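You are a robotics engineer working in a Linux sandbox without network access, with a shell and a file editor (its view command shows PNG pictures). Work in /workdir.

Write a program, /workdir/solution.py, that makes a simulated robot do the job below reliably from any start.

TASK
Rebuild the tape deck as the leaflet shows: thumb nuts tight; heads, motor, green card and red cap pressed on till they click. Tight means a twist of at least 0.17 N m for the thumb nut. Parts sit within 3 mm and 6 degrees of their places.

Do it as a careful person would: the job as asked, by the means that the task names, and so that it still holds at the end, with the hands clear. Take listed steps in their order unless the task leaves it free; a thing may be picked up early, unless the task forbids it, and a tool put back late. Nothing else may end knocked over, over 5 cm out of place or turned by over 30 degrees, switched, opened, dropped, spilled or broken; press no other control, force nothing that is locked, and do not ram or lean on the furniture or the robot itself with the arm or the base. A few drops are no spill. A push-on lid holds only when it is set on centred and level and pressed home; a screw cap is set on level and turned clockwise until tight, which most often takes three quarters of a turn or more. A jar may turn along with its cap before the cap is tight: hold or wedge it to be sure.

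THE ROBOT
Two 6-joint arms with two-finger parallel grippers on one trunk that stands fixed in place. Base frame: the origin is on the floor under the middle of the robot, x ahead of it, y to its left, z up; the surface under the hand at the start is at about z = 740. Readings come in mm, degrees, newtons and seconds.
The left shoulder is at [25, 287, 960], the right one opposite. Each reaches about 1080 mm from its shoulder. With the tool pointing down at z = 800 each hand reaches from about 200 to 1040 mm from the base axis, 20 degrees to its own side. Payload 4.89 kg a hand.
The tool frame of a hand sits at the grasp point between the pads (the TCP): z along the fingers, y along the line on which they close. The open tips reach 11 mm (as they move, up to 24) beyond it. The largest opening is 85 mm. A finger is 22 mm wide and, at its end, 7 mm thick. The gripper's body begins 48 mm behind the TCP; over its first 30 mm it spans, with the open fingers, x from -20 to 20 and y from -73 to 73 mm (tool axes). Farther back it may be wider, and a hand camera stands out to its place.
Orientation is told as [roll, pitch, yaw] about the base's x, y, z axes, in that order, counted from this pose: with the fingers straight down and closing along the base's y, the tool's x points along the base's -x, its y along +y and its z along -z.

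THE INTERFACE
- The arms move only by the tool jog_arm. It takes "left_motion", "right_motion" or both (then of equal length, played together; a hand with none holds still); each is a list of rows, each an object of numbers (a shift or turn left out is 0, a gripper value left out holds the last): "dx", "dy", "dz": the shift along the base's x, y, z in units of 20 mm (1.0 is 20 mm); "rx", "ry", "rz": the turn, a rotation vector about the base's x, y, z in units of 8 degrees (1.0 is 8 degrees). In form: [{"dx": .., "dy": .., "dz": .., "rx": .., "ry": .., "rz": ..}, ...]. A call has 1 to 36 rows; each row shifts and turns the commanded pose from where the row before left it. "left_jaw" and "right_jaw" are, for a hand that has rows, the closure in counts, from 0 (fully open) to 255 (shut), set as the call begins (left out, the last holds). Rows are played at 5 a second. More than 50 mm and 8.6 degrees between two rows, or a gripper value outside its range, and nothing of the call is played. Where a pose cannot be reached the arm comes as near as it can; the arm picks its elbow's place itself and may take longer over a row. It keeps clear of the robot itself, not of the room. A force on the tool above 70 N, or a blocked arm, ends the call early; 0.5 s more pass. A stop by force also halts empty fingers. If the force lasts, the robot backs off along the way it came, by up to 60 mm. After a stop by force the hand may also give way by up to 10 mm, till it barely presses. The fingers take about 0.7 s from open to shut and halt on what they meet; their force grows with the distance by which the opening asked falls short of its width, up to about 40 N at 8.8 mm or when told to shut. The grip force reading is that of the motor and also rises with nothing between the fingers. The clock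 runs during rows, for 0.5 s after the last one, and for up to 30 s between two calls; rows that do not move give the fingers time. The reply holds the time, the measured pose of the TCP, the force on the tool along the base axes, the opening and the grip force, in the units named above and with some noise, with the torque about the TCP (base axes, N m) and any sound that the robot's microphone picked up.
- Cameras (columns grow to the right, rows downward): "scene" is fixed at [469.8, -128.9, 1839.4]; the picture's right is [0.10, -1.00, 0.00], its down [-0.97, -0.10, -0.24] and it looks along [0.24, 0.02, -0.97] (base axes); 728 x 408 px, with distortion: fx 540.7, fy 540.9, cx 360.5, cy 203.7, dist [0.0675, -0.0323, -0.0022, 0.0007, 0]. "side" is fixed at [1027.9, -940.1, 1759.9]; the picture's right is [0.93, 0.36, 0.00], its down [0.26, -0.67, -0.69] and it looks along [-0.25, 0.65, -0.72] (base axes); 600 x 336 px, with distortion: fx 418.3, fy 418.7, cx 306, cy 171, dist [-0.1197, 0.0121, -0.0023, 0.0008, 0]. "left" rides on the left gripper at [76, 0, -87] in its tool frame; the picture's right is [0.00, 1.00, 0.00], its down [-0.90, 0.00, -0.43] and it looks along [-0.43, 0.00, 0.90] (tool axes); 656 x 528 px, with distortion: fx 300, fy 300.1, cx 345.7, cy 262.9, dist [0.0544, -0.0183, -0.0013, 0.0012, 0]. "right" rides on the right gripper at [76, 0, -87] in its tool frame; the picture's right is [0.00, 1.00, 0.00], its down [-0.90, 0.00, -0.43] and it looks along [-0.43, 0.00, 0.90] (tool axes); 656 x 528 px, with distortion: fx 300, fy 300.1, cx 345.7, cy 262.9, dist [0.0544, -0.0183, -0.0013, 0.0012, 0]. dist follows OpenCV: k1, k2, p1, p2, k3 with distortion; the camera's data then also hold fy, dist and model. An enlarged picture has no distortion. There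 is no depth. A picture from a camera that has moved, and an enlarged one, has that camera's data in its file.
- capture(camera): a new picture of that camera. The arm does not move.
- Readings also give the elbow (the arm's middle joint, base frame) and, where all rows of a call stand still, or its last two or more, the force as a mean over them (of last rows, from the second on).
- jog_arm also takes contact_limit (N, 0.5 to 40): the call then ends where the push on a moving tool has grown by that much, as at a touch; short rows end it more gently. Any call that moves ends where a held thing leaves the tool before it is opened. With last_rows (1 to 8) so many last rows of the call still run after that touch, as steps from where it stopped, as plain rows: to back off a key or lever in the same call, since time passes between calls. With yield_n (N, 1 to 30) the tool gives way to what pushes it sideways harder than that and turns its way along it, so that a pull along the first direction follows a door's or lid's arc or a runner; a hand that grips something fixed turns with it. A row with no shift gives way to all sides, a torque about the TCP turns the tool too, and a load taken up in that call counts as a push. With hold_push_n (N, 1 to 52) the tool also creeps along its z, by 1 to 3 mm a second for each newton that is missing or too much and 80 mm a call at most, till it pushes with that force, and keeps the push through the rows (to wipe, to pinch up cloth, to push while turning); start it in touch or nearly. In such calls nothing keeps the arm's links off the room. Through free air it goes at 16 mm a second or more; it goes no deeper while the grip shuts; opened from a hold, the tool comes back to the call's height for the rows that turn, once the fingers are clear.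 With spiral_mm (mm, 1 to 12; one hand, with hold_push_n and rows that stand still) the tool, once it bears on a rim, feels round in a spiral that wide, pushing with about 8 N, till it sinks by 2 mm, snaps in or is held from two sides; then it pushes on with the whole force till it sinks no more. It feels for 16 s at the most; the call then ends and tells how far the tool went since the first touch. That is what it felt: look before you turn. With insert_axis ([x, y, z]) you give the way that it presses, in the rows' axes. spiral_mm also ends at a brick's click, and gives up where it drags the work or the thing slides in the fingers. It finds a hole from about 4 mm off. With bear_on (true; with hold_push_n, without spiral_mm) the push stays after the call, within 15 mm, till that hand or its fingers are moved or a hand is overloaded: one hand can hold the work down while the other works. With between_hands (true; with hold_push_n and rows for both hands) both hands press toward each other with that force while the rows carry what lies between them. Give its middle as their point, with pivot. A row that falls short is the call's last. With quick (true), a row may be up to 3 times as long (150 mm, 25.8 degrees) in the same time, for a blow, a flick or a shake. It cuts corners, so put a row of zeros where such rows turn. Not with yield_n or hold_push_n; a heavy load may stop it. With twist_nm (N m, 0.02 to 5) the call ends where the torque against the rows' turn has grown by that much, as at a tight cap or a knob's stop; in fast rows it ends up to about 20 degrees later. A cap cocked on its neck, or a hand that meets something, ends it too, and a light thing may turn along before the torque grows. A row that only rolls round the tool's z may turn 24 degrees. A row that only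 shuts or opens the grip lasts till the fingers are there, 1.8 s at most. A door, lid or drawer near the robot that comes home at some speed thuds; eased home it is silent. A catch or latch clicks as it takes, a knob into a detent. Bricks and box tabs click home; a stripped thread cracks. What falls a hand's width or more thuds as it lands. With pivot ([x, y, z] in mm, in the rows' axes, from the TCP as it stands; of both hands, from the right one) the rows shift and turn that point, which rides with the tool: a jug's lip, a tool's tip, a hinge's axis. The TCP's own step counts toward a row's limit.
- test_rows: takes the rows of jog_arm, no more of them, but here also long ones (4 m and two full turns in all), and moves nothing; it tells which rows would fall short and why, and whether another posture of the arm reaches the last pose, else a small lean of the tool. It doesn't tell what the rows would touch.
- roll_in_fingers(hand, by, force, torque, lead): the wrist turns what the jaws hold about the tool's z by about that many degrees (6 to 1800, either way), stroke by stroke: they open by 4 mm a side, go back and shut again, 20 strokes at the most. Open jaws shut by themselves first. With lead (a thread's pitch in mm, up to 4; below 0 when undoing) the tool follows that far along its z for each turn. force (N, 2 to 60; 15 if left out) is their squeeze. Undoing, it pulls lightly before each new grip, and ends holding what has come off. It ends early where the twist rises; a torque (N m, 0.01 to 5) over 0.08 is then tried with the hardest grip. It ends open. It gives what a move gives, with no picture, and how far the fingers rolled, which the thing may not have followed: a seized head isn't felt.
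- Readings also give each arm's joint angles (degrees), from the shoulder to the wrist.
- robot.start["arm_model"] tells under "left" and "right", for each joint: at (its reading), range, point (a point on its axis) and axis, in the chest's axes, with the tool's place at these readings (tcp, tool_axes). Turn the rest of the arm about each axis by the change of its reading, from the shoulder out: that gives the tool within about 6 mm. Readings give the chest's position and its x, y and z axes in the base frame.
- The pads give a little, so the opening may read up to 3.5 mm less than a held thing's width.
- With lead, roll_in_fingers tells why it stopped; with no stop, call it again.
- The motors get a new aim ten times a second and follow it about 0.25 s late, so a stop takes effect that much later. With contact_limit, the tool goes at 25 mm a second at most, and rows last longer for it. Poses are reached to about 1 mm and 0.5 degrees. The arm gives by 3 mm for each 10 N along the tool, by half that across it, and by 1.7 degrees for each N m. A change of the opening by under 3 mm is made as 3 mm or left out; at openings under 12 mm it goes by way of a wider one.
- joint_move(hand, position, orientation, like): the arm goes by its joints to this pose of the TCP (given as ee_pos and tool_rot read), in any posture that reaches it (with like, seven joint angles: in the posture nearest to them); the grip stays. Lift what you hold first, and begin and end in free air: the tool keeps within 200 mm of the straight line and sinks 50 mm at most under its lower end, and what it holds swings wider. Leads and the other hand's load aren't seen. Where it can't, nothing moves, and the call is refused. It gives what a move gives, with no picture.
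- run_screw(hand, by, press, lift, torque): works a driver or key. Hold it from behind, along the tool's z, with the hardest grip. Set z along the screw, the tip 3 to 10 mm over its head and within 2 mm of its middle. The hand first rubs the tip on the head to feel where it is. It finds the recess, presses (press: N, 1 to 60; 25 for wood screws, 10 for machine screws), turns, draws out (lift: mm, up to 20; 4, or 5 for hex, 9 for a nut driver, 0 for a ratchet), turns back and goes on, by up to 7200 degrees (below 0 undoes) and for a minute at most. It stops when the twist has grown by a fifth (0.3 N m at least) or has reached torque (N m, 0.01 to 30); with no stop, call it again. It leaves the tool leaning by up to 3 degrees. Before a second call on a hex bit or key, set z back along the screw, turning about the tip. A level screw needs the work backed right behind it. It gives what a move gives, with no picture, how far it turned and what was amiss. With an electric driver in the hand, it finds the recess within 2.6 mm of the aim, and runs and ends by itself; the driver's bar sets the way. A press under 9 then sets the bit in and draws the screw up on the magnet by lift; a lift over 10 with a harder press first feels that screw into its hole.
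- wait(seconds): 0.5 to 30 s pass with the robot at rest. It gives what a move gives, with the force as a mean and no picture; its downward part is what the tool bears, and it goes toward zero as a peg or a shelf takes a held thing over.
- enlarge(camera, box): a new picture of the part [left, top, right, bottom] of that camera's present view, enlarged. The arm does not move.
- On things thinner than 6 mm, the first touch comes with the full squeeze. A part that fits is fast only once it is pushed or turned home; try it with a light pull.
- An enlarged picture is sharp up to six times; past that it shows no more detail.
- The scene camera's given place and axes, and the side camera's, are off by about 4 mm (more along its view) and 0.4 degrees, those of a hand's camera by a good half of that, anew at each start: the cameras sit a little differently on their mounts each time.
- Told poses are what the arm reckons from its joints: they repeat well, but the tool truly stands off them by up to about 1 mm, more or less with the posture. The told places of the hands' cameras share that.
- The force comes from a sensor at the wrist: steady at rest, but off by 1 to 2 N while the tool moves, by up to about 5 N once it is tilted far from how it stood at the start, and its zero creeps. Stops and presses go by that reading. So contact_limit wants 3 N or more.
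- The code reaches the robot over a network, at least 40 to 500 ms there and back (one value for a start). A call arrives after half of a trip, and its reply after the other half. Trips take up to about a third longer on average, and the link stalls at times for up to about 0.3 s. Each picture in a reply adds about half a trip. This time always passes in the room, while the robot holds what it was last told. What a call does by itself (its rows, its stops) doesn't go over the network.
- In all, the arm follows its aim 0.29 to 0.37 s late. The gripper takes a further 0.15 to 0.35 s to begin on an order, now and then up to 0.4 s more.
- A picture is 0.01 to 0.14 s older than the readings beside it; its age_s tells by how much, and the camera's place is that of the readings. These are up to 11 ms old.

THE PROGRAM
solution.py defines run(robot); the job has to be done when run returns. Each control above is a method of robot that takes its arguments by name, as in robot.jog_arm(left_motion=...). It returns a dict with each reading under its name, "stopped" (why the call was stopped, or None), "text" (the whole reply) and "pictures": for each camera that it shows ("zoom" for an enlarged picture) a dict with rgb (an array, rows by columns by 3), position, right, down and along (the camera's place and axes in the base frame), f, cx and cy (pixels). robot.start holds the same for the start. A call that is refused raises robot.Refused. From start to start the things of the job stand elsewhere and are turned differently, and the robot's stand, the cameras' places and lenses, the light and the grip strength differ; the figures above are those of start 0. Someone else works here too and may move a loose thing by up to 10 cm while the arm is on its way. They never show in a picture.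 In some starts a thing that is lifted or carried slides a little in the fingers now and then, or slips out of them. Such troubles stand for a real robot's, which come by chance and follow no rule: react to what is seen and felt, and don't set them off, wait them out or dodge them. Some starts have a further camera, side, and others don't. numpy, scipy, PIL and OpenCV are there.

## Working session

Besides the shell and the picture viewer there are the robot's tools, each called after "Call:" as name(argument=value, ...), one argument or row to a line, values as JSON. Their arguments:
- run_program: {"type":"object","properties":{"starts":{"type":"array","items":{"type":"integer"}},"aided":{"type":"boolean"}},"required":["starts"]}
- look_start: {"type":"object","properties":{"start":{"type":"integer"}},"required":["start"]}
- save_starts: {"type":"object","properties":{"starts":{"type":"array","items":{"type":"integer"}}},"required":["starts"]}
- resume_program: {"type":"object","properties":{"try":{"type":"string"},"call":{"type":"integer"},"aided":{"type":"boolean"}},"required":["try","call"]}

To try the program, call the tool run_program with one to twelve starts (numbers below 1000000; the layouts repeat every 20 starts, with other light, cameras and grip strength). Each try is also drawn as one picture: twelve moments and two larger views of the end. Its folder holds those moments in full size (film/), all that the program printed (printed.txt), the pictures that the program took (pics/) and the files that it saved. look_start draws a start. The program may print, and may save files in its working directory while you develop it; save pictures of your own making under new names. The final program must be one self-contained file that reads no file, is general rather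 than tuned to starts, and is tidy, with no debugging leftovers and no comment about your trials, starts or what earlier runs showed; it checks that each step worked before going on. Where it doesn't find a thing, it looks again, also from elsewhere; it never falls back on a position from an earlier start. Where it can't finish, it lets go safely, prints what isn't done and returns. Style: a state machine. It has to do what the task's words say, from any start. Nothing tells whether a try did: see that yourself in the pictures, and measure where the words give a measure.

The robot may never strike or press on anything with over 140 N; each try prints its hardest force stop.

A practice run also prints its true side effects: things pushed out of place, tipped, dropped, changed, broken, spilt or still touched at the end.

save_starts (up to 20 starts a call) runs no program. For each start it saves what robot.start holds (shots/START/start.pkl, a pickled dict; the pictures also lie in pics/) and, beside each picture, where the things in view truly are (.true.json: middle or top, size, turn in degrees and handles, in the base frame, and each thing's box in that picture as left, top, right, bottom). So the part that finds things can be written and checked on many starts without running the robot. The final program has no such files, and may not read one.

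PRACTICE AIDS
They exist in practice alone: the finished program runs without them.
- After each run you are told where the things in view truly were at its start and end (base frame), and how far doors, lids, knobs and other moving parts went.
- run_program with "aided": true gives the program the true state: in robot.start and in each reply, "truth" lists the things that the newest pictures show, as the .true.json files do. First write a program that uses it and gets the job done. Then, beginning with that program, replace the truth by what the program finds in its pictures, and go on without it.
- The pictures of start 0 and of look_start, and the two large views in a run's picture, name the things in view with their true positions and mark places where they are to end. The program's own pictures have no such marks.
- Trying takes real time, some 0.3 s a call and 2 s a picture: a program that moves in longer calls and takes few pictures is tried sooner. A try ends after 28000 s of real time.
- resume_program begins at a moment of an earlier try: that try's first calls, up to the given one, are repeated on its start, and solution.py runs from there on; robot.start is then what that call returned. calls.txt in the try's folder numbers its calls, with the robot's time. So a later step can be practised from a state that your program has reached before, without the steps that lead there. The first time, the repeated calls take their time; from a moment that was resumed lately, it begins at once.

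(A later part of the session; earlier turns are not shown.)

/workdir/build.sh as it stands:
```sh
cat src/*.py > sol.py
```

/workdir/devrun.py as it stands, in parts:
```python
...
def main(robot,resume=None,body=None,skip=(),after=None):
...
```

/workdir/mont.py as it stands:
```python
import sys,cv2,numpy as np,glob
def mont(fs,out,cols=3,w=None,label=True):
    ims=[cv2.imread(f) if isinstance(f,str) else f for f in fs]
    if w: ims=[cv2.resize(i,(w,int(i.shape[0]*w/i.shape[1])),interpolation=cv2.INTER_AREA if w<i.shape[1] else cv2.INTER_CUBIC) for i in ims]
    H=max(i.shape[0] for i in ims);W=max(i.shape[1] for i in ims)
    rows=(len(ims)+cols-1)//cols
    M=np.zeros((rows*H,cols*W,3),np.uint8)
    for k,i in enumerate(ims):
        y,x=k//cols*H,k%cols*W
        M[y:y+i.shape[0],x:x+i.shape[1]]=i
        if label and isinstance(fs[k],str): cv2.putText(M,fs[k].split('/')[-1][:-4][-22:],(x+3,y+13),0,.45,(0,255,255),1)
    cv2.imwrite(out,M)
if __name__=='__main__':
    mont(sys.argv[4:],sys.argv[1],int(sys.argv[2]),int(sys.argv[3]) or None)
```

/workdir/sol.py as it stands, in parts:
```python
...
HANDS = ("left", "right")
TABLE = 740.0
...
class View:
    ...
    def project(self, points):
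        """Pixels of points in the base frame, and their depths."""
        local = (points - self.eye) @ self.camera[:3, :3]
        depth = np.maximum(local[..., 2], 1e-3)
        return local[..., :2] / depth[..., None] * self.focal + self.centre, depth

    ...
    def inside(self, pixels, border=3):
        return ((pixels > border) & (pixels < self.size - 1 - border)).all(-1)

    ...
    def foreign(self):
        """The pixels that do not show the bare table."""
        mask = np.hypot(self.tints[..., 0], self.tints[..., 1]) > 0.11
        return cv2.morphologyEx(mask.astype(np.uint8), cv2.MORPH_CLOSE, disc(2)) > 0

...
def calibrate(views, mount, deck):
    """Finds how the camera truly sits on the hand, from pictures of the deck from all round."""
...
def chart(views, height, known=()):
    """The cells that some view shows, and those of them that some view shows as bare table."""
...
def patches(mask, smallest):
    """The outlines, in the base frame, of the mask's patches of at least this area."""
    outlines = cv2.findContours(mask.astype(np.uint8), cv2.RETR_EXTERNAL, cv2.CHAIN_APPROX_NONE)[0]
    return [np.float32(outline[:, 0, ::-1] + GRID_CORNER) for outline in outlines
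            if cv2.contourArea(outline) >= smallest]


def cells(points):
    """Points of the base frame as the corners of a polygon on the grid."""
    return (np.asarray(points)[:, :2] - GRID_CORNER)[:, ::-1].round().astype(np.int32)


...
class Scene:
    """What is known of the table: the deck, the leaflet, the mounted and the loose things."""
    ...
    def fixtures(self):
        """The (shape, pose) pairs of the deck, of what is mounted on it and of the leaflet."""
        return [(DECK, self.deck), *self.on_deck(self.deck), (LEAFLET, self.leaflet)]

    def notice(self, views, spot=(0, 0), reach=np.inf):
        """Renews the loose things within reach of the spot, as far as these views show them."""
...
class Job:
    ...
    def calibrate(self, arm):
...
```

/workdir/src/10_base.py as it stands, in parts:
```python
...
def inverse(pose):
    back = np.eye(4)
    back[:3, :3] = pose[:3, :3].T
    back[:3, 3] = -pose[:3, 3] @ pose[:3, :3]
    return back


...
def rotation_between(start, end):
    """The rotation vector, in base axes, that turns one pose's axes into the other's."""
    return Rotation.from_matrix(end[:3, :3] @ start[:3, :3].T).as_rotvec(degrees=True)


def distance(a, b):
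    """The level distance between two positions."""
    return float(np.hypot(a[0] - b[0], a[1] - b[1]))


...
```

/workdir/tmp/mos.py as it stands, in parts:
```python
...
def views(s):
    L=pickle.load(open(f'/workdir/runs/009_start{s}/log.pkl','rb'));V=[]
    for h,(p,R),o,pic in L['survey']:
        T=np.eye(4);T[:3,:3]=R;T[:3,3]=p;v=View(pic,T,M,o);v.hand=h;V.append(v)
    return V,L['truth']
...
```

```bash
cd /workdir && cat tmp/sv.py tmp/mos.py tmp/lv.py dbg.py; ls runs; nproc; free -g
```

```text
import sys,time;sys.path.insert(0,'/workdir/tmp')
from mos import *
np.set_printoptions(precision=1,suppress=True,linewidth=200)
for s in map(int,sys.argv[1:]):
    V,th=views(s);t0=time.time()
    sc=Scene(V);t1=time.time();sc.notice(V)
    print(s,'deck',sc.deck[:3,3],round(heading(sc.deck[:,0]),1),th[0]['centre'],th[0]['yaw'],'leaf',sc.leaflet[:3,3],round(heading(sc.leaflet[:,0]),1),'t %.1f %.1f'%(t1-t0,time.time()-t1),len(sc.loose))
    out=[]
    for t in sc.loose:
        q=min(th,key=lambda q:distance(q['centre'],t.middle));d=distance(q['centre'],t.middle)
        ok=(d<6 and set(t.kind.name.split())&set(q['name'].split())) or (d>20 and t.kind in(NUT,CARD))
        out.append('%s%s %.2f'%(t.kind.name[:7],'' if t.upright else '_',t.likeness)+('' if ok else ' !!%s %s d%.0f'%(q['name'],t.middle,d)))
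    print('   ','; '.join(sorted(out)))
import pickle,numpy as np,sys
sys.path.insert(0,'/workdir')
from sol import *
from mont import mont
M=np.eye(4);a=np.radians(25.47);M[:3,:3]=np.array([[0,1,0],[-np.cos(a),0,-np.sin(a)],[-np.sin(a),0,np.cos(a)]]).T;M[:3,3]=[76,0,-87]
def views(s):
    L=pickle.load(open(f'/workdir/runs/009_start{s}/log.pkl','rb'));V=[]
    for h,(p,R),o,pic in L['survey']:
        T=np.eye(4);T[:3,:3]=R;T[:3,3]=p;v=View(pic,T,M,o);v.hand=h;V.append(v)
    return V,L['truth']
if __name__=='__main__':
  ims=[]
  for s in map(int,sys.argv[1:]):
    V,th=views(s)
    xs=np.arange(1250,250,-2.);ys=np.arange(750,-750,-2.)
    X,Y=np.meshgrid(xs,ys,indexing='ij');P=np.stack([X,Y,X*0+745],-1)
    best=np.full(X.shape,9.);out=np.zeros(X.shape+(3,),np.float32)
    for v in V:
        px,d=v.project(P);ok=v.inside(px)
        c=np.hypot(X-v.eye[0],Y-v.eye[1])/(v.eye[2]-740)
        ok&=c<best;best[ok]=c[ok]
        im=cv2.remap(v.rgb,px.astype(np.float32),None,cv2.INTER_LINEAR);out[ok]=im[ok]
    ims.append(out[...,::-1].astype(np.uint8))
  mont(ims,'/workdir/tmp/mos.png',2)
import sys,pickle;sys.path.insert(0,'/workdir')
import numpy as np,cv2,sol,dbg
from sol import *
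np.set_printoptions(precision=2,suppress=True,linewidth=200)
K={k.name:k for k in KINDS}
def lv(run,n):
    d=pickle.load(open('/workdir/runs/%s/views/%03d.pkl'%(run,n),'rb'))
    v=View(d['pic'],d['tool'],d['mount'],d['opening']);v.opening=d['opening'];return v,d
def diff(a,b): return np.r_[b[:3,3]-a[:3,3],rotation_between(a,b)]
import numpy as np,cv2
import sol
def overlay(view,items,others=(),text='',scale=1):
    im=np.ascontiguousarray(view.rgb[...,::-1].astype(np.uint8))
    if scale!=1: im=cv2.resize(im,None,fx=scale,fy=scale,interpolation=cv2.INTER_CUBIC)
    for k,(shape,pose) in enumerate(items):
        _,px,_,_=view.edges(shape,pose,others)
        for p in px: cv2.circle(im,tuple((((p+.5)*scale-.5)*16).astype(int)),10,[(0,0,255),(255,255,0),(255,0,255)][k%3],-1,cv2.LINE_AA,4)
    cv2.putText(im,text,(4,18),0,.6,(0,255,255),1,cv2.LINE_AA)
    return im
002_start1
003_start1
004_start19
005_start19
006_start19
007_start19
008_start19
009_start20
009_start21
009_start22
009_start23
009_start24
009_start25
009_start26
009_start27
009_start28
009_start29
010_start28
011_start28
012_start28
013_start28
014_start28
015_start28
016_start28
2
               total        used        free      shared  buff/cache   available
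Mem:               3           0           3           0           0           3
Swap:              0           0           0
```

```bash
cd /workdir && cat > tmp/g25.py <<'E'
import sys;sys.path.insert(0,'/workdir/tmp')
from mos import *
import dbg
np.set_printoptions(precision=1,suppress=True,linewidth=200)
V,th=views(25);sc=Scene(V);sc.notice(V)
for q in th:
    t=min(sc.loose,key=lambda t:distance(q['centre'],t.middle));d=distance(q['centre'],t.middle)
    if d>6: print(q,d);miss=q
seen,bare=chart(V,TABLE+8,sc.fixtures())
c=cells([miss['centre']])[0][::-1]
sl=np.s_[c[0]-60:c[0]+60,c[1]-60:c[1]+60]
im=np.dstack([seen[sl],bare[sl],sc.table[sl]]).astype(np.uint8)*255
ims=[cv2.resize(im,None,fx=3,fy=3,interpolation=0)]
for v in V:
    p,d=v.project(np.array(miss['centre'],float))
    if v.inside(p):
        x,y=p.astype(int);r=np.s_[max(0,y-30):y+30,max(0,x-30):x+30]
        ims+= [cv2.resize(v.rgb[r][...,::-1].astype(np.uint8),(360,360)),cv2.resize(np.dstack([v.foreign[r]]*3).astype(np.uint8)*255,(360,360),interpolation=0)]
mont(ims,'/workdir/tmp/o.png',5)
E
python3 tmp/g25.py
```

```text
{'name': 'deck chassis', 'centre': [711.0, -125.0, 779.0], 'size': [270.0, 190.0, 78.0], 'yaw': 107.0, 'tilt': 0, 'foot_top_z': [740.0, 818.0]} 165.85126257974062
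{'name': 'guide roller', 'centre': [622.0, -430.0, 750.0], 'size': [13.0, 13.0, 21.0], 'yaw': -33.0, 'tilt': 0, 'foot_top_z': [740.0, 761.0]} 62.97533508051911
```

View /workdir/tmp/o.png

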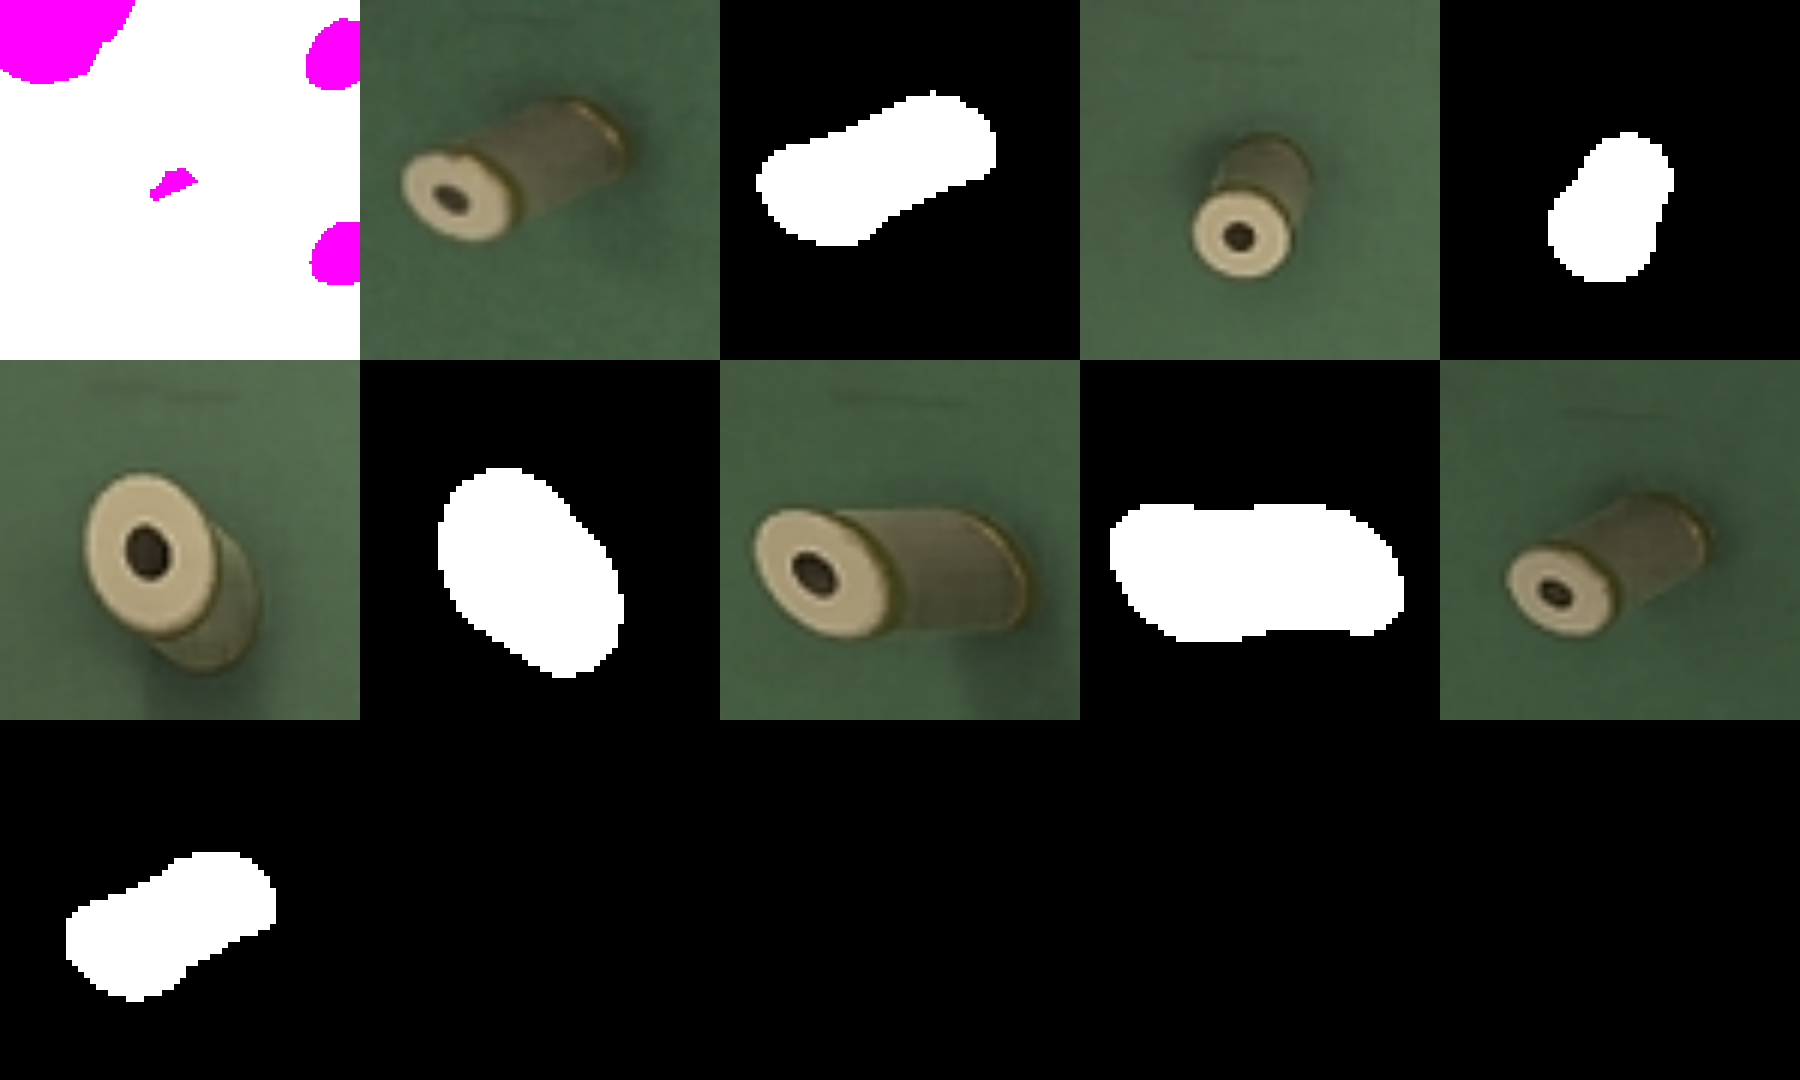

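```bash
cd /workdir && cat > tmp/g25.py <<'E'
import sys;sys.path.insert(0,'/workdir/tmp')
from mos import *
import dbg
np.set_printoptions(precision=1,suppress=True,linewidth=200)
for s in (25,20):
    V,th=views(s);sc=Scene(V)
    for h in HANDS:
        vs=[v for v in V if v.hand==h]
        m,d=calibrate(vs,M,sc.deck);print(h,(inverse(M)@m)[:3,3],rotation_between(M,m),d[:3,3],sc.deck[:3,3])
    sc.notice(V);print(len(sc.loose))
    seen,bare=chart(V,TABLE+8,sc.fixtures())
    print(sorted(int(cv2.contourArea(o)) for o in patches(sc.table&seen&~bare,5)))
E
python3 tmp/g25.py
cat > solution.py <<'E'
import sys; sys.path[:0]=['/workdir','/workdir/tmp']
import devrun
def run(robot): devrun.main(robot)
E
sh build.sh
```

```text
left [ 0.7 -0.8  0.6] [ 0.   0.  -0.3] [ 709.7 -122.9  764. ] [ 714.  -125.2  764. ]
right [-0.8 -2.  -0.9] [-0.   0.1 -0. ] [ 711.2 -126.   764. ] [ 714.  -125.2  764. ]
19
[9, 10, 11, 17, 118, 136, 142, 184, 385, 443, 496, 508, 519, 553, 636, 923, 1222, 1424, 1938, 2004, 2743, 2921, 4138]
left [ 0.3 -5.8 -3.9] [ 0.   0.  -0.2] [749.4 -59.  764. ] [755.7 -59.7 764. ]
right [ 0.1  0.2 -3. ] [ 0.  -0.3  0.1] [756.6 -61.4 764. ] [755.7 -59.7 764. ]
20
[11, 75, 77, 100, 100, 104, 309, 315, 387, 408, 425, 447, 507, 675, 989, 1394, 1644, 1771, 1917, 2566, 2888, 3081]
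```

Call:
run_program(
  starts=[25,31],
)

```text
start 25: the program ran to its end; ended at 838 s after 315 calls; force stops 0; side effects: none; picture: runs/017_start25/film.png
truly, at the start (base frame, mm): deck chassis middle [711.0, -125.0, 779.0], turned 107.0 degrees; dull drum half middle [631.0, 96.0, 752.0], turned -75.0 degrees; shiny drum half middle [554.0, -469.0, 751.0], turned 12.0 degrees; large cam gear middle [697.0, 195.0, 749.0], turned 14.0 degrees; reel table middle [903.0, -530.0, 751.0], turned 154.0 degrees; reel table middle [823.0, 305.0, 751.0], turned -19.0 degrees; idler gear middle [814.0, -475.0, 748.0], turned 112.0 degrees; small gear middle [847.0, 207.0, 748.0], turned -24.0 degrees; guide roller middle [622.0, -430.0, 750.0], turned -33.0 degrees; guide roller middle [822.0, 97.0, 750.0], turned -41.0 degrees; pinch roller middle [461.0, 45.0, 751.0], turned 18.0 degrees; bridge bar middle [548.0, -120.0, 744.0], turned -90.0 degrees; roller cap middle [559.0, 164.0, 745.0], turned 40.0 degrees; loading motor middle [550.0, -311.0, 752.0], turned -109.0 degrees; erase head middle [721.0, 322.0, 747.0], turned -49.0 degrees; audio head middle [770.0, -384.0, 748.0], turned -163.0 degrees
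truly, at the end (base frame, mm): deck chassis middle [709.0, -126.0, 779.0], turned 107.0 degrees; dull drum half middle [684.0, -166.0, 782.0], turned 46.0 degrees; shiny drum half middle [684.0, -165.0, 795.0], turned 29.0 degrees; large cam gear middle [697.0, 195.0, 749.0], turned 14.0 degrees; reel table middle [903.0, -530.0, 751.0], turned 154.0 degrees; reel table middle [823.0, 305.0, 751.0], turned -19.0 degrees; idler gear middle [814.0, -475.0, 748.0], turned 112.0 degrees; small gear middle [847.0, 207.0, 748.0], turned -24.0 degrees; guide roller middle [717.0, -212.0, 779.0], turned -122.0 degrees; guide roller middle [685.0, -108.0, 779.0], turned -114.0 degrees; pinch roller middle [671.0, -69.0, 779.0], turned 35.0 degrees; bridge bar middle [548.0, -120.0, 744.0], turned -90.0 degrees; roller cap middle [559.0, 164.0, 745.0], turned 40.0 degrees; loading motor middle [550.0, -311.0, 752.0], turned -109.0 degrees; erase head middle [721.0, 322.0, 747.0], turned -49.0 degrees; audio head middle [751.0, -351.0, 752.0], turned 91.0 degrees
Stopped, because the audio head does not go on.
Not mounted: audio head, erase head, red cap, green card, motor, black reel table, idler gear, white reel table, small gear, large cam gear, bridge bar, thumb nut, thumb nut

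start 31: the program ran to its end; ended at 995 s after 335 calls; force stops 0; side effects: none; picture: runs/017_start31/film.png
truly, at the start (base frame, mm): deck chassis middle [780.0, 4.0, 779.0], turned -90.0 degrees; dull drum half middle [883.0, 411.0, 752.0], turned -180.0 degrees; shiny drum half middle [999.0, -402.0, 751.0], turned -129.0 degrees; large cam gear middle [1008.0, 303.0, 749.0], turned 58.0 degrees; reel table middle [763.0, -292.0, 751.0], turned -62.0 degrees; reel table middle [584.0, 291.0, 751.0], turned -77.0 degrees; idler gear middle [801.0, -223.0, 748.0], turned 2.0 degrees; small gear middle [675.0, 432.0, 748.0], turned -31.0 degrees; guide roller middle [659.0, -388.0, 750.0], turned 157.0 degrees; guide roller middle [566.0, 13.0, 750.0], turned 148.0 degrees; pinch roller middle [678.0, -301.0, 751.0], turned 141.0 degrees; bridge bar middle [558.0, -173.0, 744.0], turned -91.0 degrees; roller cap middle [529.0, 283.0, 745.0], turned -17.0 degrees; loading motor middle [704.0, -176.0, 752.0], turned 59.0 degrees; erase head middle [668.0, 250.0, 747.0], turned 23.0 degrees; audio head middle [697.0, -388.0, 748.0], turned -165.0 degrees
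truly, at the end (base frame, mm): deck chassis middle [771.0, 0.0, 779.0], turned -92.0 degrees; dull drum half middle [809.0, 28.0, 782.0], turned 161.0 degrees; shiny drum half middle [808.0, 29.0, 795.0], turned -117.0 degrees; large cam gear middle [1008.0, 303.0, 749.0], turned 58.0 degrees; reel table middle [763.0, -292.0, 751.0], turned -62.0 degrees; reel table middle [584.0, 291.0, 751.0], turned -77.0 degrees; idler gear middle [801.0, -223.0, 748.0], turned 2.0 degrees; small gear middle [675.0, 432.0, 748.0], turned -31.0 degrees; guide roller middle [789.0, -25.0, 779.0], turned -131.0 degrees; guide roller middle [793.0, 83.0, 779.0], turned 71.0 degrees; pinch roller middle [789.0, -67.0, 779.0], turned 140.0 degrees; bridge bar middle [558.0, -173.0, 744.0], turned -91.0 degrees; roller cap middle [529.0, 283.0, 745.0], turned -17.0 degrees; loading motor middle [704.0, -176.0, 752.0], turned 59.0 degrees; erase head middle [668.0, 250.0, 747.0], turned 23.0 degrees; audio head middle [675.0, -323.0, 752.0], turned 89.0 degrees
Stopped, because the audio head does not go on.
Not mounted: audio head, erase head, red cap, green card, motor, black reel table, idler gear, white reel table, small gear, large cam gear, bridge bar, thumb nut, thumb nut
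```

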